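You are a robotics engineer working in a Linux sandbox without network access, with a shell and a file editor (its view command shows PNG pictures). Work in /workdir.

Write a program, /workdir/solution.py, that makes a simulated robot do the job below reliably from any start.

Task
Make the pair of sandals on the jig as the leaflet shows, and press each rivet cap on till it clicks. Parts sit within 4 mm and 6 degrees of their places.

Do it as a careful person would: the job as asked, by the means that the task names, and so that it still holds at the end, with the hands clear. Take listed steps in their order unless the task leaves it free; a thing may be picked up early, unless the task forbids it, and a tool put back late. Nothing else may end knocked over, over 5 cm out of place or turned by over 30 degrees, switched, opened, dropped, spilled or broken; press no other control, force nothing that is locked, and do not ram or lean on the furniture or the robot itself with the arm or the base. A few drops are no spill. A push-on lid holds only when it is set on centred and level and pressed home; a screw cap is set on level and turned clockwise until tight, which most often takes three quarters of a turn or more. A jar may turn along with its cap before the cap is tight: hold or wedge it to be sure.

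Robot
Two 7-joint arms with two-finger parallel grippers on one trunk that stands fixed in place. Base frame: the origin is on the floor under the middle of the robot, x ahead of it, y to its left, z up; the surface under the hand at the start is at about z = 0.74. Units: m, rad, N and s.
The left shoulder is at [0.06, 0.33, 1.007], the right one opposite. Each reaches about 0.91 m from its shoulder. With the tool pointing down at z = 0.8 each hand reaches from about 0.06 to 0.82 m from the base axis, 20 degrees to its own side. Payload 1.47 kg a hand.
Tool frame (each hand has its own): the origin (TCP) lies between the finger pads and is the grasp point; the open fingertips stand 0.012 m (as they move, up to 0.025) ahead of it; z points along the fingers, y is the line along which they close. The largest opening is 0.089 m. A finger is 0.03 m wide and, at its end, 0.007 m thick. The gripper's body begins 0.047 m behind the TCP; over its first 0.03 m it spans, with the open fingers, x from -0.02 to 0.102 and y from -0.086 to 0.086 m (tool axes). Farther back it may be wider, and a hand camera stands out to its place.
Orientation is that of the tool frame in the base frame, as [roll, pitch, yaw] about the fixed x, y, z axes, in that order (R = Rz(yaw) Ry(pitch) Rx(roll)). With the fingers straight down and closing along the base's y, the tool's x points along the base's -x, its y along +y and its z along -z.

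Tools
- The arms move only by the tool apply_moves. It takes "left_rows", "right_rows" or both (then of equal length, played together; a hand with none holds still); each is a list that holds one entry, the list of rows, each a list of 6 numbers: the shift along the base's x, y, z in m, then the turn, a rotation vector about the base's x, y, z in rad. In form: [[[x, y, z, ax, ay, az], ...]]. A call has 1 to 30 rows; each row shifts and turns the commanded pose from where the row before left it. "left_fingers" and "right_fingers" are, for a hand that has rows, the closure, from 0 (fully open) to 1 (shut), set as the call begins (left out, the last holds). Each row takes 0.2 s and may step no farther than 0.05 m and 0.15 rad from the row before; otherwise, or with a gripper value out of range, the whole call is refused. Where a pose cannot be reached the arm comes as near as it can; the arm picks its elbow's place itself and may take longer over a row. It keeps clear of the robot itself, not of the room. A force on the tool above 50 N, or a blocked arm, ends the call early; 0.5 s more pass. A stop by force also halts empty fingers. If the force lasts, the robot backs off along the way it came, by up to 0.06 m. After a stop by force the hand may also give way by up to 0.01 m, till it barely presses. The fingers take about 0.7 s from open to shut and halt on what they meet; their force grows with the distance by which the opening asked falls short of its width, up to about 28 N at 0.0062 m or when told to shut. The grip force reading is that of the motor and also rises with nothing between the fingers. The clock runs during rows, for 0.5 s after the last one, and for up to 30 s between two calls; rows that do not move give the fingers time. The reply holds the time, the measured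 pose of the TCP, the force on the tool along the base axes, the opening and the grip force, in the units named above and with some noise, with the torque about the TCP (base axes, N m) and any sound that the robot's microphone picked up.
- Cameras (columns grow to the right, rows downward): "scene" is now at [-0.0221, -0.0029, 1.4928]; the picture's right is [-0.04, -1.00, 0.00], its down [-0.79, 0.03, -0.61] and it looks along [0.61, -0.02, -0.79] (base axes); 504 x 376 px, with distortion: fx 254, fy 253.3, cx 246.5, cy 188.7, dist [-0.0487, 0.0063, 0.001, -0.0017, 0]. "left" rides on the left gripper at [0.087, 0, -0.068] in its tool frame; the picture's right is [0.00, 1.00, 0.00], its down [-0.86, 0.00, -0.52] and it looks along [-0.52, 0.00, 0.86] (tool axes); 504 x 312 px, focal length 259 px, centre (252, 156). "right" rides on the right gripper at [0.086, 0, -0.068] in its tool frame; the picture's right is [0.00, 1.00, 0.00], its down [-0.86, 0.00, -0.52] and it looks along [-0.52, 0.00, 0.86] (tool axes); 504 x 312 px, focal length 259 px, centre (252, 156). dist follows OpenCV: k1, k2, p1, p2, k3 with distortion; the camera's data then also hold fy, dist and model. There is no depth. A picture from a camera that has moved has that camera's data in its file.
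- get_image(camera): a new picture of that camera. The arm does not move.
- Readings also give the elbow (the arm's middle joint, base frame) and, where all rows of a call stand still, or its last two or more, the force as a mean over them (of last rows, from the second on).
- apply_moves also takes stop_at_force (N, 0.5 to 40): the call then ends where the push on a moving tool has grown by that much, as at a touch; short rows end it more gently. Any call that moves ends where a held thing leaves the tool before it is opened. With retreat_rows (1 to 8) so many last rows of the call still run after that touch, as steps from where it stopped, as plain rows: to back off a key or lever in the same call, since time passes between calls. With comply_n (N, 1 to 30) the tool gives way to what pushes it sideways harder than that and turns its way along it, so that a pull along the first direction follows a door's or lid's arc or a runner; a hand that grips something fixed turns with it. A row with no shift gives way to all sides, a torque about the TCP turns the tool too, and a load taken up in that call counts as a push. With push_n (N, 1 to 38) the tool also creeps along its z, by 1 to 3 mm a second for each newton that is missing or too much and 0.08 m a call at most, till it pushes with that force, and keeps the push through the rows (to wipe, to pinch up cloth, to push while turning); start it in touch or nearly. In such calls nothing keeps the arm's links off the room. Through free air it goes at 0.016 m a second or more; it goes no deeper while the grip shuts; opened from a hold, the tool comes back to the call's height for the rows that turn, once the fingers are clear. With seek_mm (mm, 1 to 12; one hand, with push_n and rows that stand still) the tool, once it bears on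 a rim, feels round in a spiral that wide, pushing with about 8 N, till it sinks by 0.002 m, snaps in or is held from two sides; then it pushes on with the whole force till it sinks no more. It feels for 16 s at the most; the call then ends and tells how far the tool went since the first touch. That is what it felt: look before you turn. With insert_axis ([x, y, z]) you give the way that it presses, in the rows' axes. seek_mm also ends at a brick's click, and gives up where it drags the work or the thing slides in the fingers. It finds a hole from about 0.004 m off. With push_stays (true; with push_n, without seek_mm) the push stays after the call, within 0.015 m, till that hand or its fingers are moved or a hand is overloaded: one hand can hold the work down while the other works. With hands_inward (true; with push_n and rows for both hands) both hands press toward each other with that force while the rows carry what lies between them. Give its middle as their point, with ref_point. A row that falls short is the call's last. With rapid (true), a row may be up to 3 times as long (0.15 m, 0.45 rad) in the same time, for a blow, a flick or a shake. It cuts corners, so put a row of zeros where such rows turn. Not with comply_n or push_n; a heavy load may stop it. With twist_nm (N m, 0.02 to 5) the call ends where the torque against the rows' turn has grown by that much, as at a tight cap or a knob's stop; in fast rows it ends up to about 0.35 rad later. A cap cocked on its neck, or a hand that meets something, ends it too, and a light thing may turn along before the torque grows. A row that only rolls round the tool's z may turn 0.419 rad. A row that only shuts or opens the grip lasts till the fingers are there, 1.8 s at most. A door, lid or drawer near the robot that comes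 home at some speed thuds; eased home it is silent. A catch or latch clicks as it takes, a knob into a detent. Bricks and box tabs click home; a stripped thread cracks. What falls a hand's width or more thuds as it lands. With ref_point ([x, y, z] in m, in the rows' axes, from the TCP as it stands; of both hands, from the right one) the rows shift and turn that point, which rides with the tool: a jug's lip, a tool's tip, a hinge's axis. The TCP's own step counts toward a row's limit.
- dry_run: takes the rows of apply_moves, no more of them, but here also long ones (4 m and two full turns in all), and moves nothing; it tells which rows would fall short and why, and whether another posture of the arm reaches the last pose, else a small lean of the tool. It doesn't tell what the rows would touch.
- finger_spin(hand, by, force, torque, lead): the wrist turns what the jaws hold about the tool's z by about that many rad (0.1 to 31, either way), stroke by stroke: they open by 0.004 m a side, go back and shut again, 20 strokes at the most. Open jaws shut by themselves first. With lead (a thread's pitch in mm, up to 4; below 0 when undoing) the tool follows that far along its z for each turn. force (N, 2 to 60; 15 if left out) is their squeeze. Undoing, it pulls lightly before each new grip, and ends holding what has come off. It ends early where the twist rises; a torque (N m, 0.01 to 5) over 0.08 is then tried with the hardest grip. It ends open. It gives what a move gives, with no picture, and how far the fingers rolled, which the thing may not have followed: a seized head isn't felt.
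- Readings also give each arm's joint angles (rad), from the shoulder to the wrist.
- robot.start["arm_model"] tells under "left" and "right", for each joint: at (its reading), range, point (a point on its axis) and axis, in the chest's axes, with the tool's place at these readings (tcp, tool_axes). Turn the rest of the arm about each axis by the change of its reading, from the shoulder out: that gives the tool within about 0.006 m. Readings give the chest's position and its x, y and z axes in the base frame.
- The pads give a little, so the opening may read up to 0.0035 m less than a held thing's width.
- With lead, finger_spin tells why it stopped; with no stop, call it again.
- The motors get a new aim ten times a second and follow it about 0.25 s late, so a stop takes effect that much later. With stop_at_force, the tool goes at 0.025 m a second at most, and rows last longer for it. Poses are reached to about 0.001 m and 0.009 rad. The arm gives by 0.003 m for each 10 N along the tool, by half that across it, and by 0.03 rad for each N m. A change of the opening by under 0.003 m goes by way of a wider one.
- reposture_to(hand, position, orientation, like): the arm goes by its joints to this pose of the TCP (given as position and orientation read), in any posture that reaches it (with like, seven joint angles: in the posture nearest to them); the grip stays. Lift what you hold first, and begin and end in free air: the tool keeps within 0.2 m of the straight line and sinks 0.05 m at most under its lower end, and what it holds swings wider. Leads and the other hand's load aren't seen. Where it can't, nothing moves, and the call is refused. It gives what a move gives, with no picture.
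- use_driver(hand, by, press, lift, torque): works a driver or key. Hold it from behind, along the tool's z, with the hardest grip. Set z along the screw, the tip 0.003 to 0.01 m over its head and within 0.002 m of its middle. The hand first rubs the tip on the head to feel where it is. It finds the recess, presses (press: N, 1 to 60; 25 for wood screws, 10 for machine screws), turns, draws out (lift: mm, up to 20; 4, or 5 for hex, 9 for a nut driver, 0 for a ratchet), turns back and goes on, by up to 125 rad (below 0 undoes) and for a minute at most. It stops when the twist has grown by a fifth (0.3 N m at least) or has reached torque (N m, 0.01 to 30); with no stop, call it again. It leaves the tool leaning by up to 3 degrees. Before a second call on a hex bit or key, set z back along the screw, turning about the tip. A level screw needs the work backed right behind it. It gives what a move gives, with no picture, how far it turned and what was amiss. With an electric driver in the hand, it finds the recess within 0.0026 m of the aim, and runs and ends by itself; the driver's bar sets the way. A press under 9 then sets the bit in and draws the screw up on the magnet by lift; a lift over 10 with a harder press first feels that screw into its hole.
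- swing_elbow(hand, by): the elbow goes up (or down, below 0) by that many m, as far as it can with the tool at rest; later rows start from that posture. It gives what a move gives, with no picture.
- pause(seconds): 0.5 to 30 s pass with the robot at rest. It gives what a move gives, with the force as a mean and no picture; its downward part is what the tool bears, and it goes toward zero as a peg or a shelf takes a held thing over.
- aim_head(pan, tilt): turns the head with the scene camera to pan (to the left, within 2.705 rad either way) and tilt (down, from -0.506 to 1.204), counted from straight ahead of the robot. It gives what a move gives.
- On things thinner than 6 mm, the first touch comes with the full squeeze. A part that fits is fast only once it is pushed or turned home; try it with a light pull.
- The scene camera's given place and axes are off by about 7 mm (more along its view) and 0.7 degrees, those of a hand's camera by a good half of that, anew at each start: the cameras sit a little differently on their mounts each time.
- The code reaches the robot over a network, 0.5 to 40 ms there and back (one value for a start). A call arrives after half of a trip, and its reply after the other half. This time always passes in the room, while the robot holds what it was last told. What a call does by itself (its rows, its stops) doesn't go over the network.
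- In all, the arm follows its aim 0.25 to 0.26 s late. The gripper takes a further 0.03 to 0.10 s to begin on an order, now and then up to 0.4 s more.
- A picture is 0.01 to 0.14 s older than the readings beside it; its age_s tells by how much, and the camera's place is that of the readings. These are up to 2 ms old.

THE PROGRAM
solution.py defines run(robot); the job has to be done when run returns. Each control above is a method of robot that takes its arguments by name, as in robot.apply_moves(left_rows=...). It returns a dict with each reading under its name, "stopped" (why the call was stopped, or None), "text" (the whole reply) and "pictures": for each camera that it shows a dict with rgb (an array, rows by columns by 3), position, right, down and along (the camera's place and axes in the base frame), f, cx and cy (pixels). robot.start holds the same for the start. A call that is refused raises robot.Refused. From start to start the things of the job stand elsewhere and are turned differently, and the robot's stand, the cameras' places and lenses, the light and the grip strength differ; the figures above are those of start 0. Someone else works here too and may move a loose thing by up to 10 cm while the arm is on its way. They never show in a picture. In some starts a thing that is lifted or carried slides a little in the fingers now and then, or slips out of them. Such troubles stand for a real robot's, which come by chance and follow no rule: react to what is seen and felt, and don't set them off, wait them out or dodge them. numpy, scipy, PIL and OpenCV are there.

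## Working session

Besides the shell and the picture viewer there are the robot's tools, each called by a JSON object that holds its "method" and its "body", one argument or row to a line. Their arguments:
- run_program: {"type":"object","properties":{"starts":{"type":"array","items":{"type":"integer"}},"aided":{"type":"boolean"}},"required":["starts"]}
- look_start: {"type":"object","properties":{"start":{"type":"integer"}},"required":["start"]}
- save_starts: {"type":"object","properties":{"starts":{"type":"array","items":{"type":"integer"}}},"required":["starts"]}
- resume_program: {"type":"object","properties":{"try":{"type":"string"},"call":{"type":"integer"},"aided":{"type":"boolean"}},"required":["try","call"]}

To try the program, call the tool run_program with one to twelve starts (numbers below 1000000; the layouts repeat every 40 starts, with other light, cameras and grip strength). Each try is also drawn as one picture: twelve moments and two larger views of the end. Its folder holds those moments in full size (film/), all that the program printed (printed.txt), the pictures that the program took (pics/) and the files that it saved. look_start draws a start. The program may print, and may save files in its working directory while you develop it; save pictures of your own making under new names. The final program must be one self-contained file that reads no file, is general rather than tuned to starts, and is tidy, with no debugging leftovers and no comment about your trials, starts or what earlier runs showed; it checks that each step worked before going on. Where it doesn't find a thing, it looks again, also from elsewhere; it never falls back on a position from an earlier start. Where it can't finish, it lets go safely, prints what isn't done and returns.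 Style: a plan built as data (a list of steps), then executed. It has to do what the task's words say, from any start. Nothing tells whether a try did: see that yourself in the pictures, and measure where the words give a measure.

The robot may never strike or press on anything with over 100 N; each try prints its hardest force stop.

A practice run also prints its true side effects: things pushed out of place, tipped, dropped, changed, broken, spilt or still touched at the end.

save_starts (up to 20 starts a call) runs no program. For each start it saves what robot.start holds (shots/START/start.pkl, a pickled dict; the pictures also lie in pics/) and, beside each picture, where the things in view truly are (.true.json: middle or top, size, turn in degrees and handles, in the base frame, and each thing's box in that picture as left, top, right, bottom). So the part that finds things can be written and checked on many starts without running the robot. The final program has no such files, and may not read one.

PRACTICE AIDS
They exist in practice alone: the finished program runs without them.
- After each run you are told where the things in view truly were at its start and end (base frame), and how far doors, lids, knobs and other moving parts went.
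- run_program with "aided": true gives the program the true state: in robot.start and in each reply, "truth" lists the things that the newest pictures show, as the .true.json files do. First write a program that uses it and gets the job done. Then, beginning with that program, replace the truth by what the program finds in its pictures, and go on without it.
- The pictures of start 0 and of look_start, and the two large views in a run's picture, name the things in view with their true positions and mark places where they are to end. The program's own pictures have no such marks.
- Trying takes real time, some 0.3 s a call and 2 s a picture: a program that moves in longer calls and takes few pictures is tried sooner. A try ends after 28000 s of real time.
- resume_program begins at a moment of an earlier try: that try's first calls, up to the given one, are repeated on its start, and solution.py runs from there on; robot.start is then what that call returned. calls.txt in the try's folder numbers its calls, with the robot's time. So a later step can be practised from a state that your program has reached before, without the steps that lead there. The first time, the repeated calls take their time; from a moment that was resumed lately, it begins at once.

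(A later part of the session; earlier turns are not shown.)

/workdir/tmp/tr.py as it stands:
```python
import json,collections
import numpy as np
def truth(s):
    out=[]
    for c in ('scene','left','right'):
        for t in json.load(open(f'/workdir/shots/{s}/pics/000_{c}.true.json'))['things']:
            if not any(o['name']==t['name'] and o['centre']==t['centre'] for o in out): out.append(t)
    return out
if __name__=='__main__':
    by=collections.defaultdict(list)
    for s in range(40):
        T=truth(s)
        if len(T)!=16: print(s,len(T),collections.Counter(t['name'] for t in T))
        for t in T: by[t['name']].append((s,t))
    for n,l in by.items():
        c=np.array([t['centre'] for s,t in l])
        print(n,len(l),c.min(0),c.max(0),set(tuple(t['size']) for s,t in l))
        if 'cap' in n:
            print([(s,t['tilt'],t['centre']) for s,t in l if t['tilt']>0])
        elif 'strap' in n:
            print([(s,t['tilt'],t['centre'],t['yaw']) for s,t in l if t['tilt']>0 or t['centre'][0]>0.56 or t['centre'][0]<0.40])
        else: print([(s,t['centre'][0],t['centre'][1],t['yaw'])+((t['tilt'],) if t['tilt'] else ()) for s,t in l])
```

{"method": "resume_program", "body": {
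  "try": "021_start46",
  "call": 439
}}

```text
start 46: the program ran to its end; ended at 697 s after 51 calls; force stops 0; side effects: none; picture: runs/026_start46/film.png
truly, at the start (base frame, m): left-foot sandal sole middle [0.65, 0.21, 0.764], turned -90.0 degrees; left-foot cork footbed middle [0.7, 0.389, 0.754], turned -165.0 degrees; red toe strap middle [0.489, 0.424, 0.76], turned -75.0 degrees; brown instep strap middle [0.469, 0.247, 0.772], turned -154.0 degrees; right-foot sandal sole middle [0.65, -0.2, 0.764], turned -90.0 degrees; right-foot cork footbed middle [0.666, -0.424, 0.751], turned -75.0 degrees; red toe strap middle [0.467, -0.32, 0.763], turned 15.0 degrees; brown instep strap middle [0.476, -0.209, 0.772], turned -114.0 degrees; rivet cap middle [0.5, 0.051, 0.754], turned -163.0 degrees; rivet cap middle [0.427, -0.246, 0.745], turned 176.0 degrees; rivet cap middle [0.53, 0.33, 0.754], turned 4.0 degrees; rivet cap middle [0.446, 0.136, 0.754], turned -177.0 degrees; rivet cap middle [0.493, 0.315, 0.754], turned 14.0 degrees; rivet cap middle [0.422, -0.04, 0.745], turned -154.0 degrees; rivet cap middle [0.718, -0.324, 0.754], turned 98.0 degrees; rivet cap middle [0.407, -0.19, 0.745], turned -179.0 degrees
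truly, at the end (base frame, m): left-foot sandal sole middle [0.641, 0.068, 0.78], turned -90.0 degrees; left-foot cork footbed middle [0.641, 0.067, 0.782], turned -90.0 degrees; red toe strap middle [0.684, 0.069, 0.801], turned -90.0 degrees; brown instep strap middle [0.61, 0.068, 0.81], turned -90.0 degrees; right-foot sandal sole middle [0.64, -0.057, 0.78], turned -90.0 degrees; right-foot cork footbed middle [0.641, -0.056, 0.782], turned -90.0 degrees; red toe strap middle [0.683, -0.057, 0.801], turned -90.0 degrees; brown instep strap middle [0.61, -0.058, 0.81], turned -89.0 degrees; rivet cap middle [0.61, 0.029, 0.795], turned -71.0 degrees; rivet cap middle [0.684, -0.1, 0.795], turned -9.0 degrees; rivet cap middle [0.61, 0.105, 0.795], turned -176.0 degrees; rivet cap middle [0.684, 0.025, 0.795], turned 20.0 degrees; rivet cap middle [0.422, -0.04, 0.745], turned -154.0 degrees; rivet cap middle [0.683, -0.014, 0.795], turned 120.0 degrees; sandal jig middle [0.64, 0.005, 0.759], turned -90.0 degrees; sandal making board middle [0.605, 0.005, 0.744], turned -90.0 degrees
Both sandals are made.
```

```bash
cd /workdir && grep -v "pic v" runs/026*/log.txt | cut -c1-200 | head -8; ./L 026 "held\|jig\|bore" | tail -22; cat tmp/plan40.txt
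```

```text
   t632.8 apply r n1 p[ 0.6109 -0.1449  0.8831] w0.0126 f[-0.3 -0.7 -0.6] q[ 0.9  0.6 -0.7  1.7  0.4  1.1  0.3]   
   t634.1 repos r n0 p[ 0.6097 -0.2468  0.8841] w0.0126 f[ 0.9 -0.5  1. ] q[ 0.3  0.4 -0.2  1.8  0.1  1.   0.1]   
   t635.4 apply r n4 p[ 0.6117 -0.2465  0.7889] w0.0126 f[0.2 0.  0.5] q[ 0.3  0.5 -0.2  1.9  0.1  0.7  0.1]   
   t636.5 apply r n2 p[ 0.6117 -0.2466  0.789 ] w0.0218 f[ 0.5 -0.1 -0.7] q[ 0.3  0.5 -0.2  1.9  0.1  0.7  0.1] {'right_fingers': 0.75}  
   t637.7 apply r n2 p[ 0.6117 -0.2466  0.789 ] w0.0440 f[0.3 0.3 0.5] q[ 0.3  0.5 -0.2  1.9  0.1  0.7  0.1] {'right_fingers': 0.5}  
   t638.8 apply r n2 p[ 0.6117 -0.2466  0.789 ] w0.0666 f[ 0.1 -0.4 -0.5] q[ 0.3  0.5 -0.2  1.9  0.1  0.7  0.1] {'right_fingers': 0.25}  
   t639.9 apply r n2 p[ 0.6117 -0.2466  0.789 ] w0.0888 f[ 1.  -0.6  0.4] q[ 0.3  0.5 -0.2  1.9  0.1  0.7  0.1] {'right_fingers': 0.0}  
== cap 2 of the right sandal (step 17, call 431, cpu 2)
== cap 2 of the right sandal (step 17, call 431, cpu 2)
survey [('cap', 0.79, [0.604, -0.247, 0.751], 0), ('cap', 0.78, [0.407, -0.191, 0.744], 0), ('cap', 0.71, [0.42, -0.04, 0.741], 0)]
   seen cap 0.93 [ 0.6038 -0.2464  0.7526] tilt 0  None
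   seen cap 0.89 [ 0.6037 -0.2463  0.7526] tilt 0 confirmed [0.98, 0.98]
move right cap seat [ 0.682 -0.109  0.817]
   inserted [-0.9  0. ] [0.3 0.7 1.  3.5 1.4 1.7]
   pressed [ 0.6  0.7 -0.   5.5 -1.8  3.7] ['snap']
END [] 696.9 cpu 8
1 [ 0.59 -0.04] 58s red strap: r-tip | cap: r-tip
2 [0.58 0.06] 60s rfootbed: r-shiftc4 | cap: l-tip l-tip
3 [ 0.49 -0.04] 16s rfootbed: r-shiftc4 | cap: !no cap is to be seen | cap: !no cap is to be seen | cap: !no cap is to be seen | cap: !no cap is to be seen | cap: !no cap is to be seen | cap: !no cap is to be seen | cap: !no cap is to be seen | cap: !no cap is to be seen
4 [ 0.65 -0.01] 42s cap: l-tip l-tip
5 [0.54 0.  ] 15s cap: !no cap is to be seen | cap: !no cap is to be seen | cap: !no cap is to be seen | cap: !no cap is to be seen | cap: !no cap is to be seen
6 [0.65 0.01] 48s rfootbed: r-shiftc4 | cap: r-tip r-tip
7 [0.59 0.07] 51s cap: l-tip l-tip
8 [0.57 0.05] 23s cap: !none for cap at [-0.2    0.165 -0.025]
9 [0.55 0.01] 23s 
10 [0.54 0.  ] 48s rfootbed: r-shiftc4 | cap: r-tip | cap: !none for cap at [-0.199 -0.279 -0.025]
11 [0.49 0.06] 16s cap: !no cap is to be seen | cap: !no cap is to be seen | cap: !no cap is to be seen | cap: !no cap is to be seen
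12 [0.59 0.06] 33s cap: l-tip
```

{"method": "resume_program", "body": {
  "try": "021_start46",
  "call": 439,
  "aided": true
}}

```text
start 46: the program ran to its end; ended at 695 s after 51 calls; force stops 0; side effects: none; picture: runs/027_start46/film.png
truly, at the start (base frame, m): left-foot sandal sole middle [0.65, 0.21, 0.764], turned -90.0 degrees; left-foot cork footbed middle [0.7, 0.389, 0.754], turned -165.0 degrees; red toe strap middle [0.489, 0.424, 0.76], turned -75.0 degrees; brown instep strap middle [0.469, 0.247, 0.772], turned -154.0 degrees; right-foot sandal sole middle [0.65, -0.2, 0.764], turned -90.0 degrees; right-foot cork footbed middle [0.666, -0.424, 0.751], turned -75.0 degrees; red toe strap middle [0.467, -0.32, 0.763], turned 15.0 degrees; brown instep strap middle [0.476, -0.209, 0.772], turned -114.0 degrees; rivet cap middle [0.5, 0.051, 0.754], turned -163.0 degrees; rivet cap middle [0.427, -0.246, 0.745], turned 176.0 degrees; rivet cap middle [0.53, 0.33, 0.754], turned 4.0 degrees; rivet cap middle [0.446, 0.136, 0.754], turned -177.0 degrees; rivet cap middle [0.493, 0.315, 0.754], turned 14.0 degrees; rivet cap middle [0.422, -0.04, 0.745], turned -154.0 degrees; rivet cap middle [0.718, -0.324, 0.754], turned 98.0 degrees; rivet cap middle [0.407, -0.19, 0.745], turned -179.0 degrees
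truly, at the end (base frame, m): left-foot sandal sole middle [0.641, 0.068, 0.78], turned -90.0 degrees; left-foot cork footbed middle [0.641, 0.067, 0.782], turned -90.0 degrees; red toe strap middle [0.684, 0.069, 0.801], turned -90.0 degrees; brown instep strap middle [0.61, 0.068, 0.81], turned -90.0 degrees; right-foot sandal sole middle [0.64, -0.057, 0.78], turned -90.0 degrees; right-foot cork footbed middle [0.64, -0.056, 0.782], turned -90.0 degrees; red toe strap middle [0.683, -0.057, 0.801], turned -90.0 degrees; brown instep strap middle [0.609, -0.058, 0.81], turned -89.0 degrees; rivet cap middle [0.61, 0.029, 0.795], turned -71.0 degrees; rivet cap middle [0.683, -0.1, 0.795], turned -9.0 degrees; rivet cap middle [0.61, 0.105, 0.795], turned -176.0 degrees; rivet cap middle [0.684, 0.025, 0.795], turned 20.0 degrees; rivet cap middle [0.422, -0.04, 0.745], turned -154.0 degrees; rivet cap middle [0.683, -0.014, 0.795], turned 120.0 degrees; sandal jig middle [0.64, 0.005, 0.759], turned -90.0 degrees; sandal making board middle [0.605, 0.005, 0.744], turned -90.0 degrees
Both sandals are made.
```

```bash
cd /workdir && grep -v "pic v" runs/027*/log.txt | cut -c1-200 | head -8; ./L 027 "held\|jig\|bore" | tail -22; tail -n +13 tmp/plan40.txt | sed 's/| cap: !no cap is to be seen//g'
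```

```text
   t632.8 apply r n1 p[ 0.6113 -0.1451  0.8833] w0.0126 f[-0.4 -0.8 -0.4] q[ 0.9  0.6 -0.7  1.7  0.4  1.1  0.3]   
   t634.2 repos r n0 p[ 0.6102 -0.246   0.8841] w0.0126 f[ 1.  -0.4  1. ] q[ 0.3  0.4 -0.2  1.8  0.1  1.   0.1]   
   t635.5 apply r n4 p[ 0.6121 -0.2471  0.7885] w0.0126 f[ 0.2 -0.1  0.5] q[ 0.3  0.5 -0.2  1.9  0.1  0.8  0.1]   
   t636.6 apply r n2 p[ 0.6118 -0.2468  0.7888] w0.0218 f[-0.2 -0.1  0.2] q[ 0.3  0.5 -0.2  1.9  0.1  0.8  0.1] {'right_fingers': 0.75}  
   t637.7 apply r n2 p[ 0.6118 -0.2468  0.7888] w0.0440 f[0.3 0.3 0.5] q[ 0.3  0.5 -0.2  1.9  0.1  0.8  0.1] {'right_fingers': 0.5}  
   t638.8 apply r n2 p[ 0.6118 -0.2468  0.7888] w0.0666 f[ 0.1 -0.4 -0.5] q[ 0.3  0.5 -0.2  1.9  0.1  0.8  0.1] {'right_fingers': 0.25}  
   t639.9 apply r n2 p[ 0.6118 -0.2468  0.7888] w0.0888 f[ 1.  -0.6  0.4] q[ 0.3  0.5 -0.2  1.9  0.1  0.8  0.1] {'right_fingers': 0.0}  
== cap 2 of the right sandal (step 17, call 431, cpu 2)
== cap 2 of the right sandal (step 17, call 431, cpu 2)
survey [('cap', 0.82, [0.407, -0.191, 0.743], 0), ('cap', 0.78, [0.604, -0.248, 0.751], 0), ('cap', 0.72, [0.422, -0.04, 0.744], 0)]
   seen cap 0.91 [ 0.6036 -0.2465  0.7526] tilt 0  None
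   seen cap 0.88 [ 0.6037 -0.2465  0.7526] tilt 0 confirmed [0.97, 0.98]
move right cap seat [ 0.682 -0.109  0.817]
   inserted [-0.9  0. ] [0.3 0.6 1.3 1.9 3.4 3.7]
   pressed [ 0.3  0.8 -0.1  1.9  5.4  5.7] ['snap']
END [] 694.6 cpu 8
13 [ 0.54 -0.05] 21s cap: !none for cap at [-0.134 -0.409 -0.025]
14 [ 0.44 -0.04] 22s cap: !no cap is to be seen   
15 [ 0.65 -0.  ] 19s cap: !none for cap at [-0.203  0.185 -0.025]
16 [0.44 0.06] 15s rfootbed: r-shift      
17 [0.59 0.06] 24s 
18 [0.6 0. ] 46s cap: l-tip l-tip | cap: !none for cap at [-0.202  0.027 -0.025]
```

```bash
cd /workdir/tmp && python3 -c "
from tr import *
for s in range(40):
    T=truth(s); j=[t for t in T if 'jig' in t['name']]; b=[t for t in T if 'board' in t['name']]
    c=[t for t in T if 'cap' in t['name']]
    if not j and not b: 
        so=[t['centre'] for t in T if 'sandal sole' in t['name']]
        J=np.array([so[0][0]-0.01,(so[0][1]+so[1][1])/2,0]) if len(so)==2 else None
    else: J=np.array(j[0]['centre']) if j else np.array(b[0]['centre'])+[0.035,0,0]
    if J is None: print(s,'?'); continue
    print(s,'J' if j or b else 's',len(c),[(round(t['centre'][0]-J[0],3),round(t['centre'][1]-J[1],3),t['centre'][2],t['tilt']) for t in c if t['centre'][0]-J[0]<-0.19 or abs(t['centre'][1]-J[1])>0.39 or t['tilt']>3])
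" | sed 's/np.float64//g' | cut -c1-220
```

```text
0 s 8 [((-0.198), (-0.04), 0.745, 0), ((-0.205), (0.137), 0.745, 0), ((-0.203), (0.035), 0.746, 85)]
1 s 8 [((-0.228), (0.348), 0.745, 0), ((-0.228), (-0.005), 0.746, 88), ((-0.229), (0.257), 0.745, 0), ((-0.228), (0.213), 0.745, 0), ((-0.227), (-0.054), 0.745, 0), ((-0.224), (-0.148), 0.745, 0)]
2 s 8 [((-0.2), (-0.15), 0.754, 0), ((-0.222), (0.022), 0.745, 0), ((-0.221), (-0.276), 0.745, 180), ((-0.212), (-0.049), 0.745, 0), ((-0.195), (-0.089), 0.754, 0)]
3 J 0 []
4 s 8 [((-0.23), (-0.214), 0.745, 0), ((-0.218), (0.264), 0.745, 180), ((-0.192), (-0.025), 0.754, 0), ((-0.232), (0.005), 0.745, 0)]
5 J 3 [((-0.211), (0.019), 0.745, 0)]
6 s 8 [((-0.213), (-0.251), 0.745, 0), ((-0.194), (0.131), 0.754, 0), ((-0.218), (-0.045), 0.745, 180), ((-0.233), (-0.195), 0.745, 0)]
7 s 8 [((-0.209), (-0.081), 0.745, 0), ((-0.232), (0.186), 0.745, 0), ((-0.225), (-0.004), 0.745, 0), ((-0.215), (0.236), 0.745, 180)]
8 s 8 [((-0.23), (0.053), 0.745, 0), ((-0.219), (0.011), 0.745, 0), ((-0.195), (-0.122), 0.754, 0), ((-0.232), (-0.05), 0.745, 0), ((-0.196), (-0.062), 0.754, 0), ((-0.219), (0.159), 0.745, 180)]
9 s 8 [((-0.224), (-0.016), 0.745, 0), ((-0.211), (-0.22), 0.745, 0), ((-0.216), (-0.288), 0.745, 0)]
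10 s 8 [((-0.195), (-0.282), 0.754, 0), ((-0.2), (-0.066), 0.754, 0), ((-0.227), (0.366), 0.745, 0), ((-0.227), (-0.146), 0.746, 90), ((-0.228), (0.104), 0.745, 0)]
11 J 4 [((-0.209), (-0.344), 0.745, 0)]
12 s 8 [((-0.228), (-0.23), 0.745, 0), ((-0.199), (0.292), 0.754, 0), ((-0.197), (-0.034), 0.754, 0), ((-0.228), (-0.067), 0.745, 0), ((-0.208), (0.019), 0.745, 0), ((-0.205), (-0.277), 0.746, 89), ((-0.216), (-0.161), 0
13 s 8 [((-0.209), (-0.135), 0.745, 0), ((-0.23), (0.122), 0.745, 0), ((-0.209), (-0.09), 0.745, 0), ((-0.196), (0.238), 0.754, 0), ((-0.133), (-0.412), 0.745, 0)]
14 J 4 []
15 s 8 [((-0.231), (0.1), 0.745, 0), ((-0.23), (0.2), 0.745, 0), ((-0.225), (-0.054), 0.745, 0), ((-0.196), (0.178), 0.754, 0), ((-0.235), (-0.186), 0.745, 0)]
16 J 2 []
17 s 8 [((-0.229), (0.22), 0.745, 0), ((-0.214), (-0.045), 0.745, 0), ((-0.229), (-0.293), 0.745, 0), ((-0.225), (0.091), 0.745, 0), ((-0.191), (0.2), 0.754, 0), ((-0.216), (-0.323), 0.745, 0)]
18 s 8 [((-0.195), (0.025), 0.754, 0), ((-0.229), (0.244), 0.745, 0), ((-0.224), (0.16), 0.745, 0), ((-0.215), (-0.255), 0.745, 0), ((-0.22), (0.201), 0.745, 180), ((-0.216), (-0.014), 0.745, 0)]
19 s 8 [((-0.207), (0.135), 0.745, 0), ((-0.226), (0.287), 0.745, 0), ((-0.224), (-0.099), 0.745, 0), ((-0.208), (-0.028), 0.745, 0), ((-0.219), (-0.29), 0.745, 180)]
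20 J 2 []
21 J 4 [((-0.016), (0.433), 0.745, 0), ((-0.199), (0.234), 0.754, 0)]
22 J 7 [((-0.227), (0.042), 0.746, 88), ((-0.209), (0.135), 0.745, 0), ((-0.23), (-0.177), 0.745, 0), ((-0.227), (0.005), 0.745, 0)]
23 s 8 [((-0.224), (-0.04), 0.745, 0), ((-0.21), (0.168), 0.745, 0)]
24 J 5 [((-0.195), (0.082), 0.754, 0)]
25 J 1 [((-0.224), (0.259), 0.745, 0)]
26 s 8 [((-0.212), (-0.047), 0.745, 0), ((-0.212), (0.092), 0.745, 0), ((-0.198), (-0.004), 0.754, 0), ((-0.227), (0.033), 0.745, 0), ((-0.207), (-0.148), 0.745, 0), ((-0.216), (-0.207), 0.745, 180)]
27 s 8 [((-0.227), (-0.22), 0.745, 0), ((-0.229), (0.161), 0.745, 0), ((-0.223), (0.035), 0.745, 0), ((-0.232), (0.254), 0.745, 0), ((-0.22), (0.206), 0.745, 0)]
28 J 3 [((-0.194), (-0.152), 0.754, 0)]
29 s 8 [((-0.229), (0.279), 0.745, 0), ((-0.217), (0.226), 0.745, 0), ((-0.194), (-0.075), 0.754, 0), ((-0.227), (-0.131), 0.745, 0)]
30 J 2 []
31 s 8 [((-0.227), (-0.024), 0.745, 0), ((-0.229), (-0.066), 0.745, 0), ((-0.192), (-0.086), 0.754, 0), ((-0.196), (0.34), 0.754, 0), ((-0.223), (0.04), 0.745, 180), ((-0.22), (-0.161), 0.745, 0)]
32 s 8 [((-0.192), (0.029), 0.754, 0), ((-0.214), (0.105), 0.745, 0), ((-0.227), (-0.134), 0.746, 85), ((-0.232), (0.162), 0.745, 0)]
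33 J 0 []
34 s 8 [((-0.198), (-0.129), 0.754, 0), ((-0.211), (0.159), 0.745, 0), ((-0.225), (-0.06), 0.745, 0), ((-0.23), (-0.296), 0.745, 0), ((-0.211), (0.006), 0.745, 0)]
35 J 1 []
36 J 6 [((-0.191), (0.153), 0.754, 0), ((-0.19), (-0.006), 0.754, 0)]
37 J 5 [((-0.218), (-0.236), 0.745, 0), ((-0.215), (0.014), 0.745, 0), ((-0.215), (0.108), 0.745, 0), ((-0.198), (-0.132), 0.754, 0)]
38 s 8 [((-0.195), (-0.22), 0.754, 0), ((-0.215), (0.242), 0.745, 0), ((-0.222), (0.189), 0.745, 0)]
39 J 5 [((-0.208), (0.062), 0.745, 0)]
```

```bash
cd /workdir && python3 build.py grip,job dev
```

```text
1852 lines
```

{"method": "run_program", "body": {
  "starts": [56,51,52,59,54,68]
}}

```text
start 56: the program ran to its end; ended at 538 s after 351 calls; force stops 0; side effects: none; picture: runs/028_start56/film.png
truly, at the start (base frame, m): left-foot sandal sole middle [0.45, 0.26, 0.764], turned -90.0 degrees; left-foot cork footbed middle [0.45, 0.392, 0.754], turned -90.0 degrees; red toe strap middle [0.469, 0.504, 0.754], turned 166.0 degrees; brown instep strap middle [0.246, 0.288, 0.769], turned -162.0 degrees; right-foot sandal sole middle [0.45, -0.15, 0.764], turned -90.0 degrees; right-foot cork footbed middle [0.408, -0.331, 0.754], turned 31.0 degrees; red toe strap middle [0.225, -0.145, 0.76], turned 114.0 degrees; brown instep strap middle [0.264, -0.303, 0.772], turned -69.0 degrees; sandal jig middle [0.44, 0.055, 0.759], turned -90.0 degrees; sandal making board middle [0.405, 0.055, 0.744], turned -90.0 degrees; sandal leaflet middle [0.719, 0.082, 0.873], turned -89.0 degrees; yellow duster middle [0.733, 0.409, 0.756]; blue sock middle [0.656, -0.369, 0.743]
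truly, at the end (base frame, m): left-foot sandal sole middle [0.44, 0.117, 0.78], turned -90.0 degrees; left-foot cork footbed middle [0.44, 0.117, 0.782], turned -90.0 degrees; red toe strap middle [0.483, 0.118, 0.801], turned 90.0 degrees; brown instep strap middle [0.246, 0.288, 0.769], turned -162.0 degrees; right-foot sandal sole middle [0.44, -0.008, 0.78], turned -90.0 degrees; right-foot cork footbed middle [0.44, -0.007, 0.782], turned -90.0 degrees; red toe strap middle [0.484, -0.007, 0.801], turned 90.0 degrees; brown instep strap middle [0.409, 0.117, 0.81], turned 91.0 degrees; rivet cap middle [0.211, -0.036, 0.745], turned 37.0 degrees; rivet cap middle [0.27, -0.226, 0.754], turned 154.0 degrees; rivet cap middle [0.232, 0.125, 0.747], turned 61.0 degrees; rivet cap middle [0.211, 0.18, 0.745], turned 110.0 degrees; rivet cap middle [0.211, 0.212, 0.745], turned 103.0 degrees; rivet cap middle [0.226, 0.005, 0.745], turned -179.0 degrees; rivet cap middle [0.321, -0.101, 0.754], turned -70.0 degrees
left footbed on the left sandal: the left footbed slipped out of the fingers
brown strap on the left sandal: the right hand finds no clear way
brown strap on the right sandal: the right hand finds no clear way
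brown strap on the right sandal: the right hand finds no clear way
brown strap on the right sandal: the right hand finds no clear way
brown strap on the right sandal: the right hand finds no clear way
brown strap on the right sandal: the right hand finds no clear way
brown strap on the right sandal: the right hand finds no clear way
brown strap on the right sandal: the right hand finds no clear way
brown strap on the right sandal: the right hand finds no clear way
Not done: brown strap on the right sandal

start 51: the program ran to its end; ended at 743 s after 485 calls; force stops 0; side effects: none; picture: runs/028_start51/film.png
truly, at the start (base frame, m): left-foot sandal sole middle [0.5, 0.26, 0.764], turned -90.0 degrees; left-foot cork footbed middle [0.521, 0.451, 0.754], turned -103.0 degrees; red toe strap middle [0.35, 0.48, 0.76], turned -126.0 degrees; brown instep strap middle [0.281, 0.333, 0.769], turned -65.0 degrees; right-foot sandal sole middle [0.5, -0.15, 0.764], turned -90.0 degrees; right-foot cork footbed middle [0.507, -0.329, 0.754], turned 78.0 degrees; red toe strap middle [0.342, -0.358, 0.76], turned -111.0 degrees; brown instep strap middle [0.34, -0.15, 0.772], turned -90.0 degrees; rivet cap middle [0.364, 0.278, 0.754], turned 84.0 degrees; rivet cap middle [0.38, 0.21, 0.754], turned -108.0 degrees; sandal jig middle [0.49, 0.055, 0.759], turned -90.0 degrees; sandal making board middle [0.455, 0.055, 0.744], turned -90.0 degrees; sandal leaflet middle [0.794, 0.065, 0.873], turned -86.0 degrees; red flannel middle [0.719, 0.606, 0.758]
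truly, at the end (base frame, m): left-foot sandal sole middle [0.49, 0.118, 0.78], turned -90.0 degrees; left-foot cork footbed middle [0.491, 0.117, 0.782], turned -90.0 degrees; red toe strap middle [0.534, 0.118, 0.801], turned 90.0 degrees; brown instep strap middle [0.459, 0.118, 0.81], turned -90.0 degrees; right-foot sandal sole middle [0.49, -0.006, 0.78], turned -90.0 degrees; right-foot cork footbed middle [0.49, -0.006, 0.782], turned -90.0 degrees; red toe strap middle [0.533, -0.006, 0.801], turned -90.0 degrees; brown instep strap middle [0.459, -0.005, 0.81], turned -90.0 degrees; rivet cap middle [0.459, -0.044, 0.795], turned 114.0 degrees; yellow right-foot shoe last middle [0.09, -0.648, 1.074], turned 99.0 degrees
cap 1 of the right sandal: the left hand finds no clear way
cap 2 of the right sandal: the left hand finds no clear way
cap 3 of the right sandal: the left hand finds no clear way
cap 4 of the right sandal: the left hand finds no clear way
cap 4 of the right sandal: the left hand finds no clear way
Both sandals are made.

start 52: the program ran to its end; ended at 701 s after 468 calls; force stops 0; side effects: none; picture: runs/028_start52/film.png
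truly, at the start (base frame, m): left-foot sandal sole middle [0.6, 0.26, 0.764], turned -90.0 degrees; left-foot cork footbed middle [0.615, 0.483, 0.751], turned -107.0 degrees; red toe strap middle [0.44, 0.392, 0.763], turned -90.0 degrees; brown instep strap middle [0.416, 0.256, 0.772], turned 83.0 degrees; right-foot sandal sole middle [0.6, -0.15, 0.764], turned -90.0 degrees; right-foot cork footbed middle [0.6, -0.282, 0.754], turned -90.0 degrees; red toe strap middle [0.44, -0.282, 0.763], turned -90.0 degrees; brown instep strap middle [0.431, -0.074, 0.772], turned -69.0 degrees; rivet cap middle [0.362, -0.175, 0.745], turned 159.0 degrees; rivet cap middle [0.391, 0.347, 0.754], turned -65.0 degrees; rivet cap middle [0.393, 0.021, 0.754], turned 24.0 degrees; rivet cap middle [0.362, -0.012, 0.745], turned 127.0 degrees; rivet cap middle [0.476, -0.235, 0.754], turned -165.0 degrees; rivet cap middle [0.382, 0.074, 0.745], turned 144.0 degrees; rivet cap middle [0.385, -0.222, 0.746], turned 91.0 degrees; rivet cap middle [0.374, -0.106, 0.745], turned 132.0 degrees
truly, at the end (base frame, m): left-foot sandal sole middle [0.59, 0.117, 0.78], turned -91.0 degrees; left-foot cork footbed middle [0.589, 0.116, 0.782], turned -91.0 degrees; red toe strap middle [0.633, 0.116, 0.801], turned -90.0 degrees; brown instep strap middle [0.56, 0.117, 0.81], turned 89.0 degrees; right-foot sandal sole middle [0.589, -0.007, 0.78], turned -90.0 degrees; right-foot cork footbed middle [0.589, -0.007, 0.782], turned -90.0 degrees; red toe strap middle [0.632, -0.007, 0.801], turned 90.0 degrees; brown instep strap middle [0.558, -0.007, 0.81], turned -91.0 degrees; rivet cap middle [0.632, -0.05, 0.795], turned -133.0 degrees; rivet cap middle [0.558, 0.08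, 0.795], turned 126.0 degrees; rivet cap middle [0.632, 0.036, 0.795], turned -141.0 degrees; rivet cap middle [0.632, 0.074, 0.795], turned -126.0 degrees; rivet cap middle [0.385, -0.222, 0.746], turned 91.0 degrees; rivet cap middle [0.558, 0.031, 0.795], turned 43.0 degrees
cap 2 of the right sandal: no hand can take the cap where it lies
cap 4 of the right sandal: no hand can take the cap where it lies
cap 4 of the right sandal: no hand can take the cap where it lies
cap 4 of the right sandal: no hand can take the cap where it lies
cap 4 of the right sandal: no hand can take the cap where it lies
cap 4 of the right sandal: no hand can take the cap where it lies
cap 4 of the right sandal: no hand can take the cap where it lies
cap 4 of the right sandal: no hand can take the cap where it lies
cap 4 of the right sandal: no hand can take the cap where it lies
Not done: cap 4 of the right sandal

start 59: the program ran to its end; ended at 1126 s after 657 calls; force stops 0; side effects: none; picture: runs/028_start59/film.png
truly, at the start (base frame, m): left-foot sandal sole middle [0.6, 0.26, 0.764], turned -90.0 degrees; left-foot cork footbed middle [0.596, 0.483, 0.751], turned 117.0 degrees; red toe strap middle [0.406, 0.462, 0.76], turned -80.0 degrees; brown instep strap middle [0.387, 0.27, 0.769], turned -127.0 degrees; right-foot sandal sole middle [0.6, -0.15, 0.764], turned -90.0 degrees; right-foot cork footbed middle [0.6, -0.282, 0.754], turned -90.0 degrees; red toe strap middle [0.418, -0.32, 0.763], turned -43.0 degrees; brown instep strap middle [0.359, -0.14, 0.75], turned 92.0 degrees; rivet cap middle [0.451, -0.176, 0.754], turned -179.0 degrees; rivet cap middle [0.418, 0.052, 0.754], turned -91.0 degrees; rivet cap middle [0.383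, 0.19, 0.745], turned -172.0 degrees; rivet cap middle [0.447, 0.194, 0.754], turned -14.0 degrees; rivet cap middle [0.364, 0.342, 0.745], turned 136.0 degrees; rivet cap middle [0.366, -0.044, 0.745], turned 47.0 degrees; rivet cap middle [0.382, 0.027, 0.745], turned -128.0 degrees; rivet cap middle [0.371, -0.235, 0.745], turned 70.0 degrees
truly, at the end (base frame, m): left-foot sandal sole middle [0.591, 0.116, 0.78], turned -90.0 degrees; left-foot cork footbed middle [0.59, 0.116, 0.782], turned -90.0 degrees; red toe strap middle [0.634, 0.116, 0.801], turned -89.0 degrees; brown instep strap middle [0.56, 0.116, 0.81], turned -89.0 degrees; right-foot sandal sole middle [0.59, -0.007, 0.78], turned -90.0 degrees; right-foot cork footbed middle [0.591, -0.006, 0.782], turned -90.0 degrees; red toe strap middle [0.633, -0.007, 0.801], turned -89.0 degrees; brown instep strap middle [0.56, -0.007, 0.81], turned 90.0 degrees; rivet cap middle [0.476, 0.254, 0.755], turned -87.0 degrees
cap 4 of the right sandal: the left hand finds no clear way
cap 4 of the right sandal: the left hand finds no clear way
cap 4 of the right sandal: the left hand finds no clear way
cap 4 of the right sandal: the left hand finds no clear way
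cap 4 of the right sandal: the left hand finds no clear way
cap 4 of the right sandal: the left hand finds no clear way
cap 4 of the right sandal: the left hand finds no clear way
cap 4 of the right sandal: the left hand finds no clear way
Not done: cap 4 of the right sandal

start 54: the program ran to its end; ended at 820 s after 550 calls; force stops 0; side effects: none; picture: runs/028_start54/film.png
truly, at the start (base frame, m): left-foot sandal sole middle [0.45, 0.16, 0.764], turned -90.0 degrees; left-foot cork footbed middle [0.421, 0.314, 0.754], turned -96.0 degrees; red toe strap middle [0.255, 0.278, 0.763], turned 48.0 degrees; brown instep strap middle [0.282, 0.17, 0.772], turned -87.0 degrees; right-foot sandal sole middle [0.45, -0.25, 0.764], turned -90.0 degrees; right-foot cork footbed middle [0.45, -0.382, 0.754], turned -90.0 degrees; red toe strap middle [0.259, -0.382, 0.76], turned -158.0 degrees; brown instep strap middle [0.247, -0.172, 0.769], turned 7.0 degrees; sandal jig middle [0.44, -0.045, 0.759], turned -90.0 degrees; sandal making board middle [0.405, -0.045, 0.744], turned -90.0 degrees; sandal leaflet middle [0.728, -0.039, 0.873], turned -96.0 degrees
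truly, at the end (base frame, m): left-foot sandal sole middle [0.439, 0.017, 0.78], turned -91.0 degrees; left-foot cork footbed middle [0.44, 0.016, 0.782], turned -91.0 degrees; red toe strap middle [0.483, 0.016, 0.801], turned 89.0 degrees; brown instep strap middle [0.408, 0.018, 0.81], turned -91.0 degrees; right-foot sandal sole middle [0.441, -0.107, 0.78], turned -90.0 degrees; right-foot cork footbed middle [0.44, -0.107, 0.782], turned -90.0 degrees; red toe strap middle [0.484, -0.107, 0.801], turned -90.0 degrees; brown instep strap middle [0.41, -0.108, 0.81], turned 89.0 degrees; rivet cap middle [0.484, -0.064, 0.795], turned -1.0 degrees; rivet cap middle [0.484, -0.15, 0.795], turned -64.0 degrees; rivet cap middle [0.41, -0.145, 0.795], turned -163.0 degrees
cap 2 of the left sandal: the right hand finds no clear way
cap 1 of the right sandal: the left hand finds no clear way
cap 1 of the right sandal: the left hand finds no clear way
cap 2 of the right sandal: the left hand finds no clear way
cap 3 of the right sandal: the left hand finds no clear way
cap 4 of the right sandal: the left hand finds no clear way
cap 4 of the right sandal: the left hand finds no clear way
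cap 4 of the right sandal: the left hand finds no clear way
Both sandals are made.

start 68: the program ran to its end; ended at 782 s after 479 calls; force stops 0; side effects: none; picture: runs/028_start68/film.png
truly, at the start (base frame, m): left-foot sandal sole middle [0.5, 0.16, 0.764], turned -90.0 degrees; left-foot cork footbed middle [0.515, 0.384, 0.751], turned -106.0 degrees; red toe strap middle [0.307, 0.322, 0.76], turned -162.0 degrees; brown instep strap middle [0.258, 0.0, 0.75], turned 92.0 degrees; right-foot sandal sole middle [0.5, -0.25, 0.764], turned -90.0 degrees; right-foot cork footbed middle [0.517, -0.442, 0.754], turned -90.0 degrees; red toe strap middle [0.327, -0.421, 0.76], turned 99.0 degrees; brown instep strap middle [0.34, -0.25, 0.772], turned -90.0 degrees; rivet cap middle [0.375, 0.25, 0.754], turned 155.0 degrees; rivet cap middle [0.404, -0.34, 0.754], turned 117.0 degrees; sandal jig middle [0.49, -0.045, 0.759], turned -90.0 degrees; sandal making board middle [0.455, -0.045, 0.744], turned -90.0 degrees; blue sock middle [0.706, -0.469, 0.743]
truly, at the end (base frame, m): left-foot sandal sole middle [0.49, 0.016, 0.78], turned -90.0 degrees; left-foot cork footbed middle [0.491, 0.015, 0.782], turned -90.0 degrees; rivet cap middle [0.296, -0.197, 0.754], turned 54.0 degrees; rivet cap middle [0.263, -0.353, 0.745], turned -26.0 degrees; rivet cap middle [0.258, -0.22, 0.745], turned -143.0 degrees; sandal making board middle [0.455, -0.045, 0.744], turned -90.0 degrees; sandal jig middle [0.49, -0.045, 0.759], turned -90.0 degrees; box lid middle [0.26, -0.748, 0.668], turned -90.0 degrees; shoe box middle [0.26, -0.748, 0.623], turned -90.0 degrees
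right sole on the right sandal: the right sole does not sit right
right sole on the right sandal: the right sole does not sit right
red strap on the left sandal: the right hand did not arrive: out of reach
red strap on the right sandal: the right hand did not arrive: out of reach
red strap on the right sandal: the right hand finds no clear way
cap 1 of the left sandal: the cap is no longer where it was
cap 1 of the right sandal: the left hand did not arrive: out of reach
cap 1 of the right sandal: the left hand finds no clear way
cap 1 of the right sandal: the left hand finds no clear way
cap 1 of the right sandal: the left hand finds no clear way
cap 1 of the right sandal: the left hand finds no clear way
cap 1 of the right sandal: the left hand finds no clear way
cap 1 of the right sandal: the left hand finds no clear way
cap 1 of the right sandal: the left hand finds no clear way
Not done: cap 1 of the right sandal
```

```bash
cd /workdir; ./S 028; tail -n +19 tmp/plan40.txt | sed 's/| cap: !no cap is to be seen//g'
```

```text
--- 028_start51 END [] 743.0 cpu 117
  cap 1 of the right sandal (16, call 364) | TROUBLE the left hand finds no clear way
  cap 2 of the right sandal (17, call 392) | TROUBLE the left hand finds no clear way
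  cap 3 of the right sandal (18, call 418) | TROUBLE the left hand finds no clear way
  cap 4 of the right sandal (19, call 446) | TROUBLE the left hand finds no clear way
  cap 4 of the right sandal (19, call 446) | TROUBLE the left hand finds no clear way
  inserts 16, refusals 0
--- 028_start52 END ['cap 4 of the right sandal'] 700.7 cpu 121
  cap 1 of the left sandal (12, call 263) |    sought [ -0.2  -3.6  -2.4  -0.1 -15.1  -6.1] []
  cap 2 of the left sandal (13, call 285) |    sought [ 0.4  0.7 -0.3  8.8 -5.9 -3.9] ['snap']
  cap 2 of the right sandal (17, call 378) | TROUBLE no hand can take the cap where it lies
  cap 3 of the right sandal (18, call 408) |    sought [-0.9 -0.4 -0.1 -6.6 -4.1  3.1] ['snap']
  cap 4 of the right sandal (19, call 431) | TROUBLE no hand can take the cap where it lies
  cap 4 of the right sandal (19, call 431) | TROUBLE no hand can take the cap where it lies
  cap 4 of the right sandal (19, call 431) | TROUBLE no hand can take the cap where it lies
  cap 4 of the right sandal (19, call 431) | TROUBLE no hand can take the cap where it lies
  cap 4 of the right sandal (19, call 431) | TROUBLE no hand can take the cap where it lies
  cap 4 of the right sandal (19, call 431) | TROUBLE no hand can take the cap where it lies
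  cap 4 of the right sandal (19, call 431) | TROUBLE no hand can take the cap where it lies
  cap 4 of the right sandal (19, call 431) | TROUBLE no hand can take the cap where it lies
  inserts 15, refusals 0
--- 028_start54 END [] 819.8 cpu 150
  cap 2 of the left sandal (13, call 290) | TROUBLE the right hand finds no clear way
  cap 1 of the right sandal (16, call 381) | TROUBLE the left hand finds no clear way
  cap 1 of the right sandal (16, call 381) | TROUBLE the left hand finds no clear way
  cap 2 of the right sandal (17, call 421) | TROUBLE the left hand finds no clear way
  cap 3 of the right sandal (18, call 459) | TROUBLE the left hand finds no clear way
  cap 4 of the right sandal (19, call 495) | TROUBLE the left hand finds no clear way
  cap 4 of the right sandal (19, call 495) | TROUBLE the left hand finds no clear way
  cap 4 of the right sandal (19, call 495) | TROUBLE the left hand finds no clear way
  inserts 17, refusals 48
--- 028_start56 END ['brown strap on the right sandal'] 538.1 cpu 121
  left footbed on the left sandal (6, call 112) | TROUBLE the left footbed slipped out of the fingers
  right footbed on the right sandal (7, call 152) | move right right footbed aside [ 0.437 -0.22   0.772]
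  brown strap on the left sandal (10, call 245) | TROUBLE the right hand finds no clear way
  brown strap on the right sandal (11, call 271) | TROUBLE the right hand finds no clear way
  brown strap on the right sandal (11, call 271) | TROUBLE the right hand finds no clear way
  brown strap on the right sandal (11, call 271) | TROUBLE the right hand finds no clear way
  brown strap on the right sandal (11, call 271) | TROUBLE the right hand finds no clear way
  brown strap on the right sandal (11, call 271) | TROUBLE the right hand finds no clear way
  brown strap on the right sandal (11, call 271) | TROUBLE the right hand finds no clear way
  brown strap on the right sandal (11, call 271) | TROUBLE the right hand finds no clear way
  brown strap on the right sandal (11, call 271) | TROUBLE the right hand finds no clear way
  inserts 7, refusals 40
--- 028_start59 END ['cap 4 of the right sandal'] 1126.0 cpu 396
  brown strap on the right sandal (11, call 245) | move right brown strap aside [ 0.488 -0.249  0.775]
  cap 4 of the left sandal (15, call 368) |    sought [ 0.6  0.2 -0.6  5.5  3.5  2.5] ['snap']
  cap 1 of the right sandal (16, call 391) | move right cap aside [0.464 0.256 0.773]
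  cap 4 of the right sandal (19, call 488) | move left cap aside [ 0.466 -0.152  0.772]
  cap 4 of the right sandal (19, call 488) | TROUBLE the left hand finds no clear way
  cap 4 of the right sandal (19, call 488) | move left cap aside [ 0.466 -0.152  0.772]
  cap 4 of the right sandal (19, call 488) | TROUBLE the left hand finds no clear way
  cap 4 of the right sandal (19, call 488) | move left cap aside [ 0.466 -0.152  0.772]
  cap 4 of the right sandal (19, call 488) | TROUBLE the left hand finds no clear way
  cap 4 of the right sandal (19, call 488) | move left cap aside [ 0.466 -0.152  0.772]
  cap 4 of the right sandal (19, call 488) | TROUBLE the left hand finds no clear way
  cap 4 of the right sandal (19, call 488) | move left cap aside [ 0.466 -0.152  0.772]
  cap 4 of the right sandal (19, call 488) | TROUBLE the left hand finds no clear way
  cap 4 of the right sandal (19, call 488) | move left cap aside [ 0.466 -0.152  0.772]
  cap 4 of the right sandal (19, call 488) | TROUBLE the left hand finds no clear way
  cap 4 of the right sandal (19, call 488) | move left cap aside [ 0.466 -0.152  0.772]
  cap 4 of the right sandal (19, call 488) | TROUBLE the left hand finds no clear way
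  cap 4 of the right sandal (19, call 488) | move left cap aside [ 0.466 -0.152  0.772]
  cap 4 of the right sandal (19, call 488) | TROUBLE the left hand finds no clear way
  inserts 16, refusals 4
--- 028_start68 END ['cap 1 of the right sandal'] 781.9 cpu 297
  right sole on the right sandal (5, call 86) | TROUBLE the right sole does not sit right
  right sole on the right sandal (5, call 86) | TROUBLE the right sole does not sit right
  red strap on the left sandal (8, call 214) | TROUBLE the right hand did not arrive: out of reach
  red strap on the right sandal (9, call 242) | TROUBLE the right hand did not arrive: out of reach
  red strap on the right sandal (9, call 242) | TROUBLE the right hand finds no clear way
  brown strap on the left sandal (10, call 283) | move left brown strap aside [0.499 0.211 0.775]
  cap 1 of the left sandal (12, call 357) | TROUBLE the cap is no longer where it was
  cap 1 of the right sandal (16, call 458) | TROUBLE the left hand did not arrive: out of reach
  cap 1 of the right sandal (16, call 458) | TROUBLE the left hand finds no clear way
  cap 1 of the right sandal (16, call 458) | TROUBLE the left hand finds no clear way
  cap 1 of the right sandal (16, call 458) | TROUBLE the left hand finds no clear way
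  cap 1 of the right sandal (16, call 458) | TROUBLE the left hand finds no clear way
  cap 1 of the right sandal (16, call 458) | TROUBLE the left hand finds no clear way
  cap 1 of the right sandal (16, call 458) | TROUBLE the left hand finds no clear way
  cap 1 of the right sandal (16, call 458) | TROUBLE the left hand finds no clear way
  inserts 14, refusals 8
19 [0.57 0.08] 97s lfootbed: l-shiftc4 | brown strap: l-tip | cap: !none for cap at [-0.201 -0.311 -0.025]
20 [0.49 0.  ] 13s cap: !no cap is to be seen     
21 [0.54 0.  ] 13s cap: !no cap is to be seen   
22 [ 0.59 -0.05] 37s lfootbed: l-shiftc4 | cap: r-tip 
23 [0.58 0.  ] 18s cap: !none for cap at [-0.202  0.17  -0.025]
24 [0.54 0.  ] 18s cap: !no cap is to be seen  
25 [ 0.44 -0.04] 18s lfootbed: l-shiftc4       
26 [ 0.6  -0.05] 44s cap: r-tip r-tip
27 [0.54 0.02] 25s 
28 [ 0.49 -0.04] 125s brown strap: l-tip     
29 [0.64 0.02] 40s 
30 [0.49 0.06] 23s cap: !no cap is to be seen     
31 [0.58 0.04] 75s cap: l-tip l-tip
32 [ 0.54 -0.04] 144s red strap: l-tip | brown strap: !none for brown strap at [-0.169 -0.431 -0.006] | cap: r-tip
33 [ 0.44 -0.04] 33s rfootbed: r-shiftc4        
34 [0.54 0.06] 47s cap: !none for cap at [-0.202 -0.134 -0.025]
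35 [0.44 0.  ] 100s brown strap: r-tip       
36 [0.54 0.06] 36s cap: !no cap is to be seen 
37 [0.59 0.06] 36s lfootbed: l-shiftc4   
38 [0.54 0.01] 50s brown strap: !none for brown strap at [-0.101 -0.445 -0.006]
39 [0.54 0.06] 34s red strap: !none for red strap at [-0.063 -0.439 -0.015]   
```

```bash
cd /workdir && f(){ awk -v s="step $2," 'index($0,s){f=1} f' runs/028_start$1/log.txt | grep -v 'pic v\|bore' | sed 's/ f\[[^]]*\]//' | cut -c1-${4:-190} | head -$3; }; echo 51; f 51 16 10; echo 56; f 56 11 16 260; echo 54; f 54 16 18 260
```

```text
51
== cap 1 of the right sandal (step 16, call 364, cpu 93)
   t560.4 repos r n0 p[ 0.6607 -0.3161  1.0694] w0.0254 q[ 0.1  0.5 -0.2  1.1  0.1  1.6 -0. ]   
   t561.4 apply r n2 p[ 0.6605 -0.3162  1.0694] w0.0254 q[ 0.1  0.5 -0.2  1.1  0.1  1.6 -0. ]   
   t562.1 apply l n1 p[0.4576 0.0724 0.885 ] w0.0251 q[ 0.6  0.1 -0.1  2.2  0.   0.9 -1. ]   
   t564.0 repos l n0 p[ 0.31   -0.2735  0.8846] w0.0251 q[ 0.9  0.7  0.2  1.3  0.3  1.1 -1.7]   
   t565.3 apply l n4 p[ 0.3111 -0.2737  0.7942] w0.0889 q[ 0.9  0.8  0.3  1.4  0.3  1.  -1.8] {'left_fingers': 0.0}  
   seen cap 0.91 [ 0.2812 -0.2894  0.744 ] tilt 0  None
   t567.5 apply l n3 p[ 0.3106 -0.2722  0.8838] w0.0889 q[ 0.9  0.7  0.2  1.3  0.3  1.1 -1.7]   
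TROUBLE the left hand finds no clear way
   t573.4 repos l n0 p[ 0.2739 -0.1282  0.8845] w0.0889 q[ 1.3  0.2  0.   2.2 -0.6  0.8  1.7]   
56
== brown strap on the right sandal (step 11, call 271, cpu 97)
TROUBLE the right hand finds no clear way
TROUBLE the right hand finds no clear way
   REFUSED reposture_to reposture_to was refused: it found no way there; nothing moved
   REFUSED reposture_to reposture_to was refused: it found no way there; nothing moved
   t433.4 repos r n0 p[0.3195 0.1901 0.9621] w0.0889 q[ 1.1  0.4  0.   1.6 -0.   1.2  1.1]   
   REFUSED reposture_to reposture_to was refused: it found no way there; nothing moved
   t435.8 repos r n0 p[0.3194 0.1899 0.9617] w0.0889 q[ 1.2  0.4 -0.2  1.6  0.1  1.2  2.6]   
   REFUSED reposture_to reposture_to was refused: it found no way there; nothing moved
   t440.1 repos r n0 p[0.3195 0.1899 0.9617] w0.0889 q[ 1.1  0.4  0.1  1.6 -0.   1.2 -0.4]   
   REFUSED reposture_to reposture_to was refused: it found no way there; nothing moved
   t442.3 repos r n0 p[ 0.3596 -0.1936  0.9898] w0.0889 q[-0.  -0.5  0.4  2.4  0.2  1.2  0.2]   
   REFUSED reposture_to reposture_to was refused: it found no way there; nothing moved
   t444.9 repos r n0 p[ 0.3595 -0.1932  0.9898] w0.0889 q[-0.1 -0.5  0.4  2.4  0.2  1.2  1.8]   
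   REFUSED reposture_to reposture_to was refused: it found no way there; nothing moved
   t449.3 repos r n0 p[ 0.3595 -0.1938  0.9899] w0.0889 q[-0.  -0.5  0.4  2.4  0.2  1.2 -1.3]   
54
== cap 1 of the right sandal (step 16, call 381, cpu 105)
   t551.5 apply r n1 p[ 0.4073 -0.0267  0.8847] w0.0241 q[ 0.8  0.1 -0.1  2.2  0.   0.9  2.3]   
   t555.3 repos r n0 p[ 0.2993 -0.4149  1.0093] w0.0241 q[-0.3 -0.8 -0.   2.6 -0.   1.4 -0.3]   
   t556.2 apply r n2 p[ 0.2996 -0.4147  1.0094] w0.0241 q[-0.3 -0.8 -0.   2.6 -0.   1.4 -0.3]   
   REFUSED reposture_to reposture_to was refused: it found no way there; nothing moved
   REFUSED reposture_to reposture_to was refused: it found no way there; nothing moved
   t558.8 repos l n0 p[0.2596 0.1378 1.0172] w0.0248 q[ 0.7 -0.7  0.   2.5  0.   1.3  0.7]   
   REFUSED reposture_to reposture_to was refused: it found no way there; nothing moved
   t561.3 repos l n0 p[0.2607 0.138  1.0173] w0.0248 q[ 0.8 -0.7  0.   2.5  0.   1.3 -0.8]   
   REFUSED reposture_to reposture_to was refused: it found no way there; nothing moved
   t565.5 repos l n0 p[0.2604 0.1375 1.0174] w0.0248 q[ 0.7 -0.7  0.   2.5  0.   1.3  2.3]   
   REFUSED reposture_to reposture_to was refused: it found no way there; nothing moved
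   t568.5 repos l n0 p[0.3594 0.2052 0.9891] w0.0248 q[ 0.4 -0.5 -0.   2.5 -0.   1.2  0.4]   
   REFUSED reposture_to reposture_to was refused: it found no way there; nothing moved
   t571.0 repos l n0 p[0.3594 0.2049 0.9894] w0.0248 q[ 0.4 -0.5 -0.   2.5 -0.   1.2 -1.2]   
   REFUSED reposture_to reposture_to was refused: it found no way there; nothing moved
   t575.3 repos l n0 p[0.3596 0.205  0.9896] w0.0248 q[ 0.4 -0.5  0.   2.5  0.   1.2  2. ]   
   REFUSED reposture_to reposture_to was refused: it found no way there; nothing moved
```

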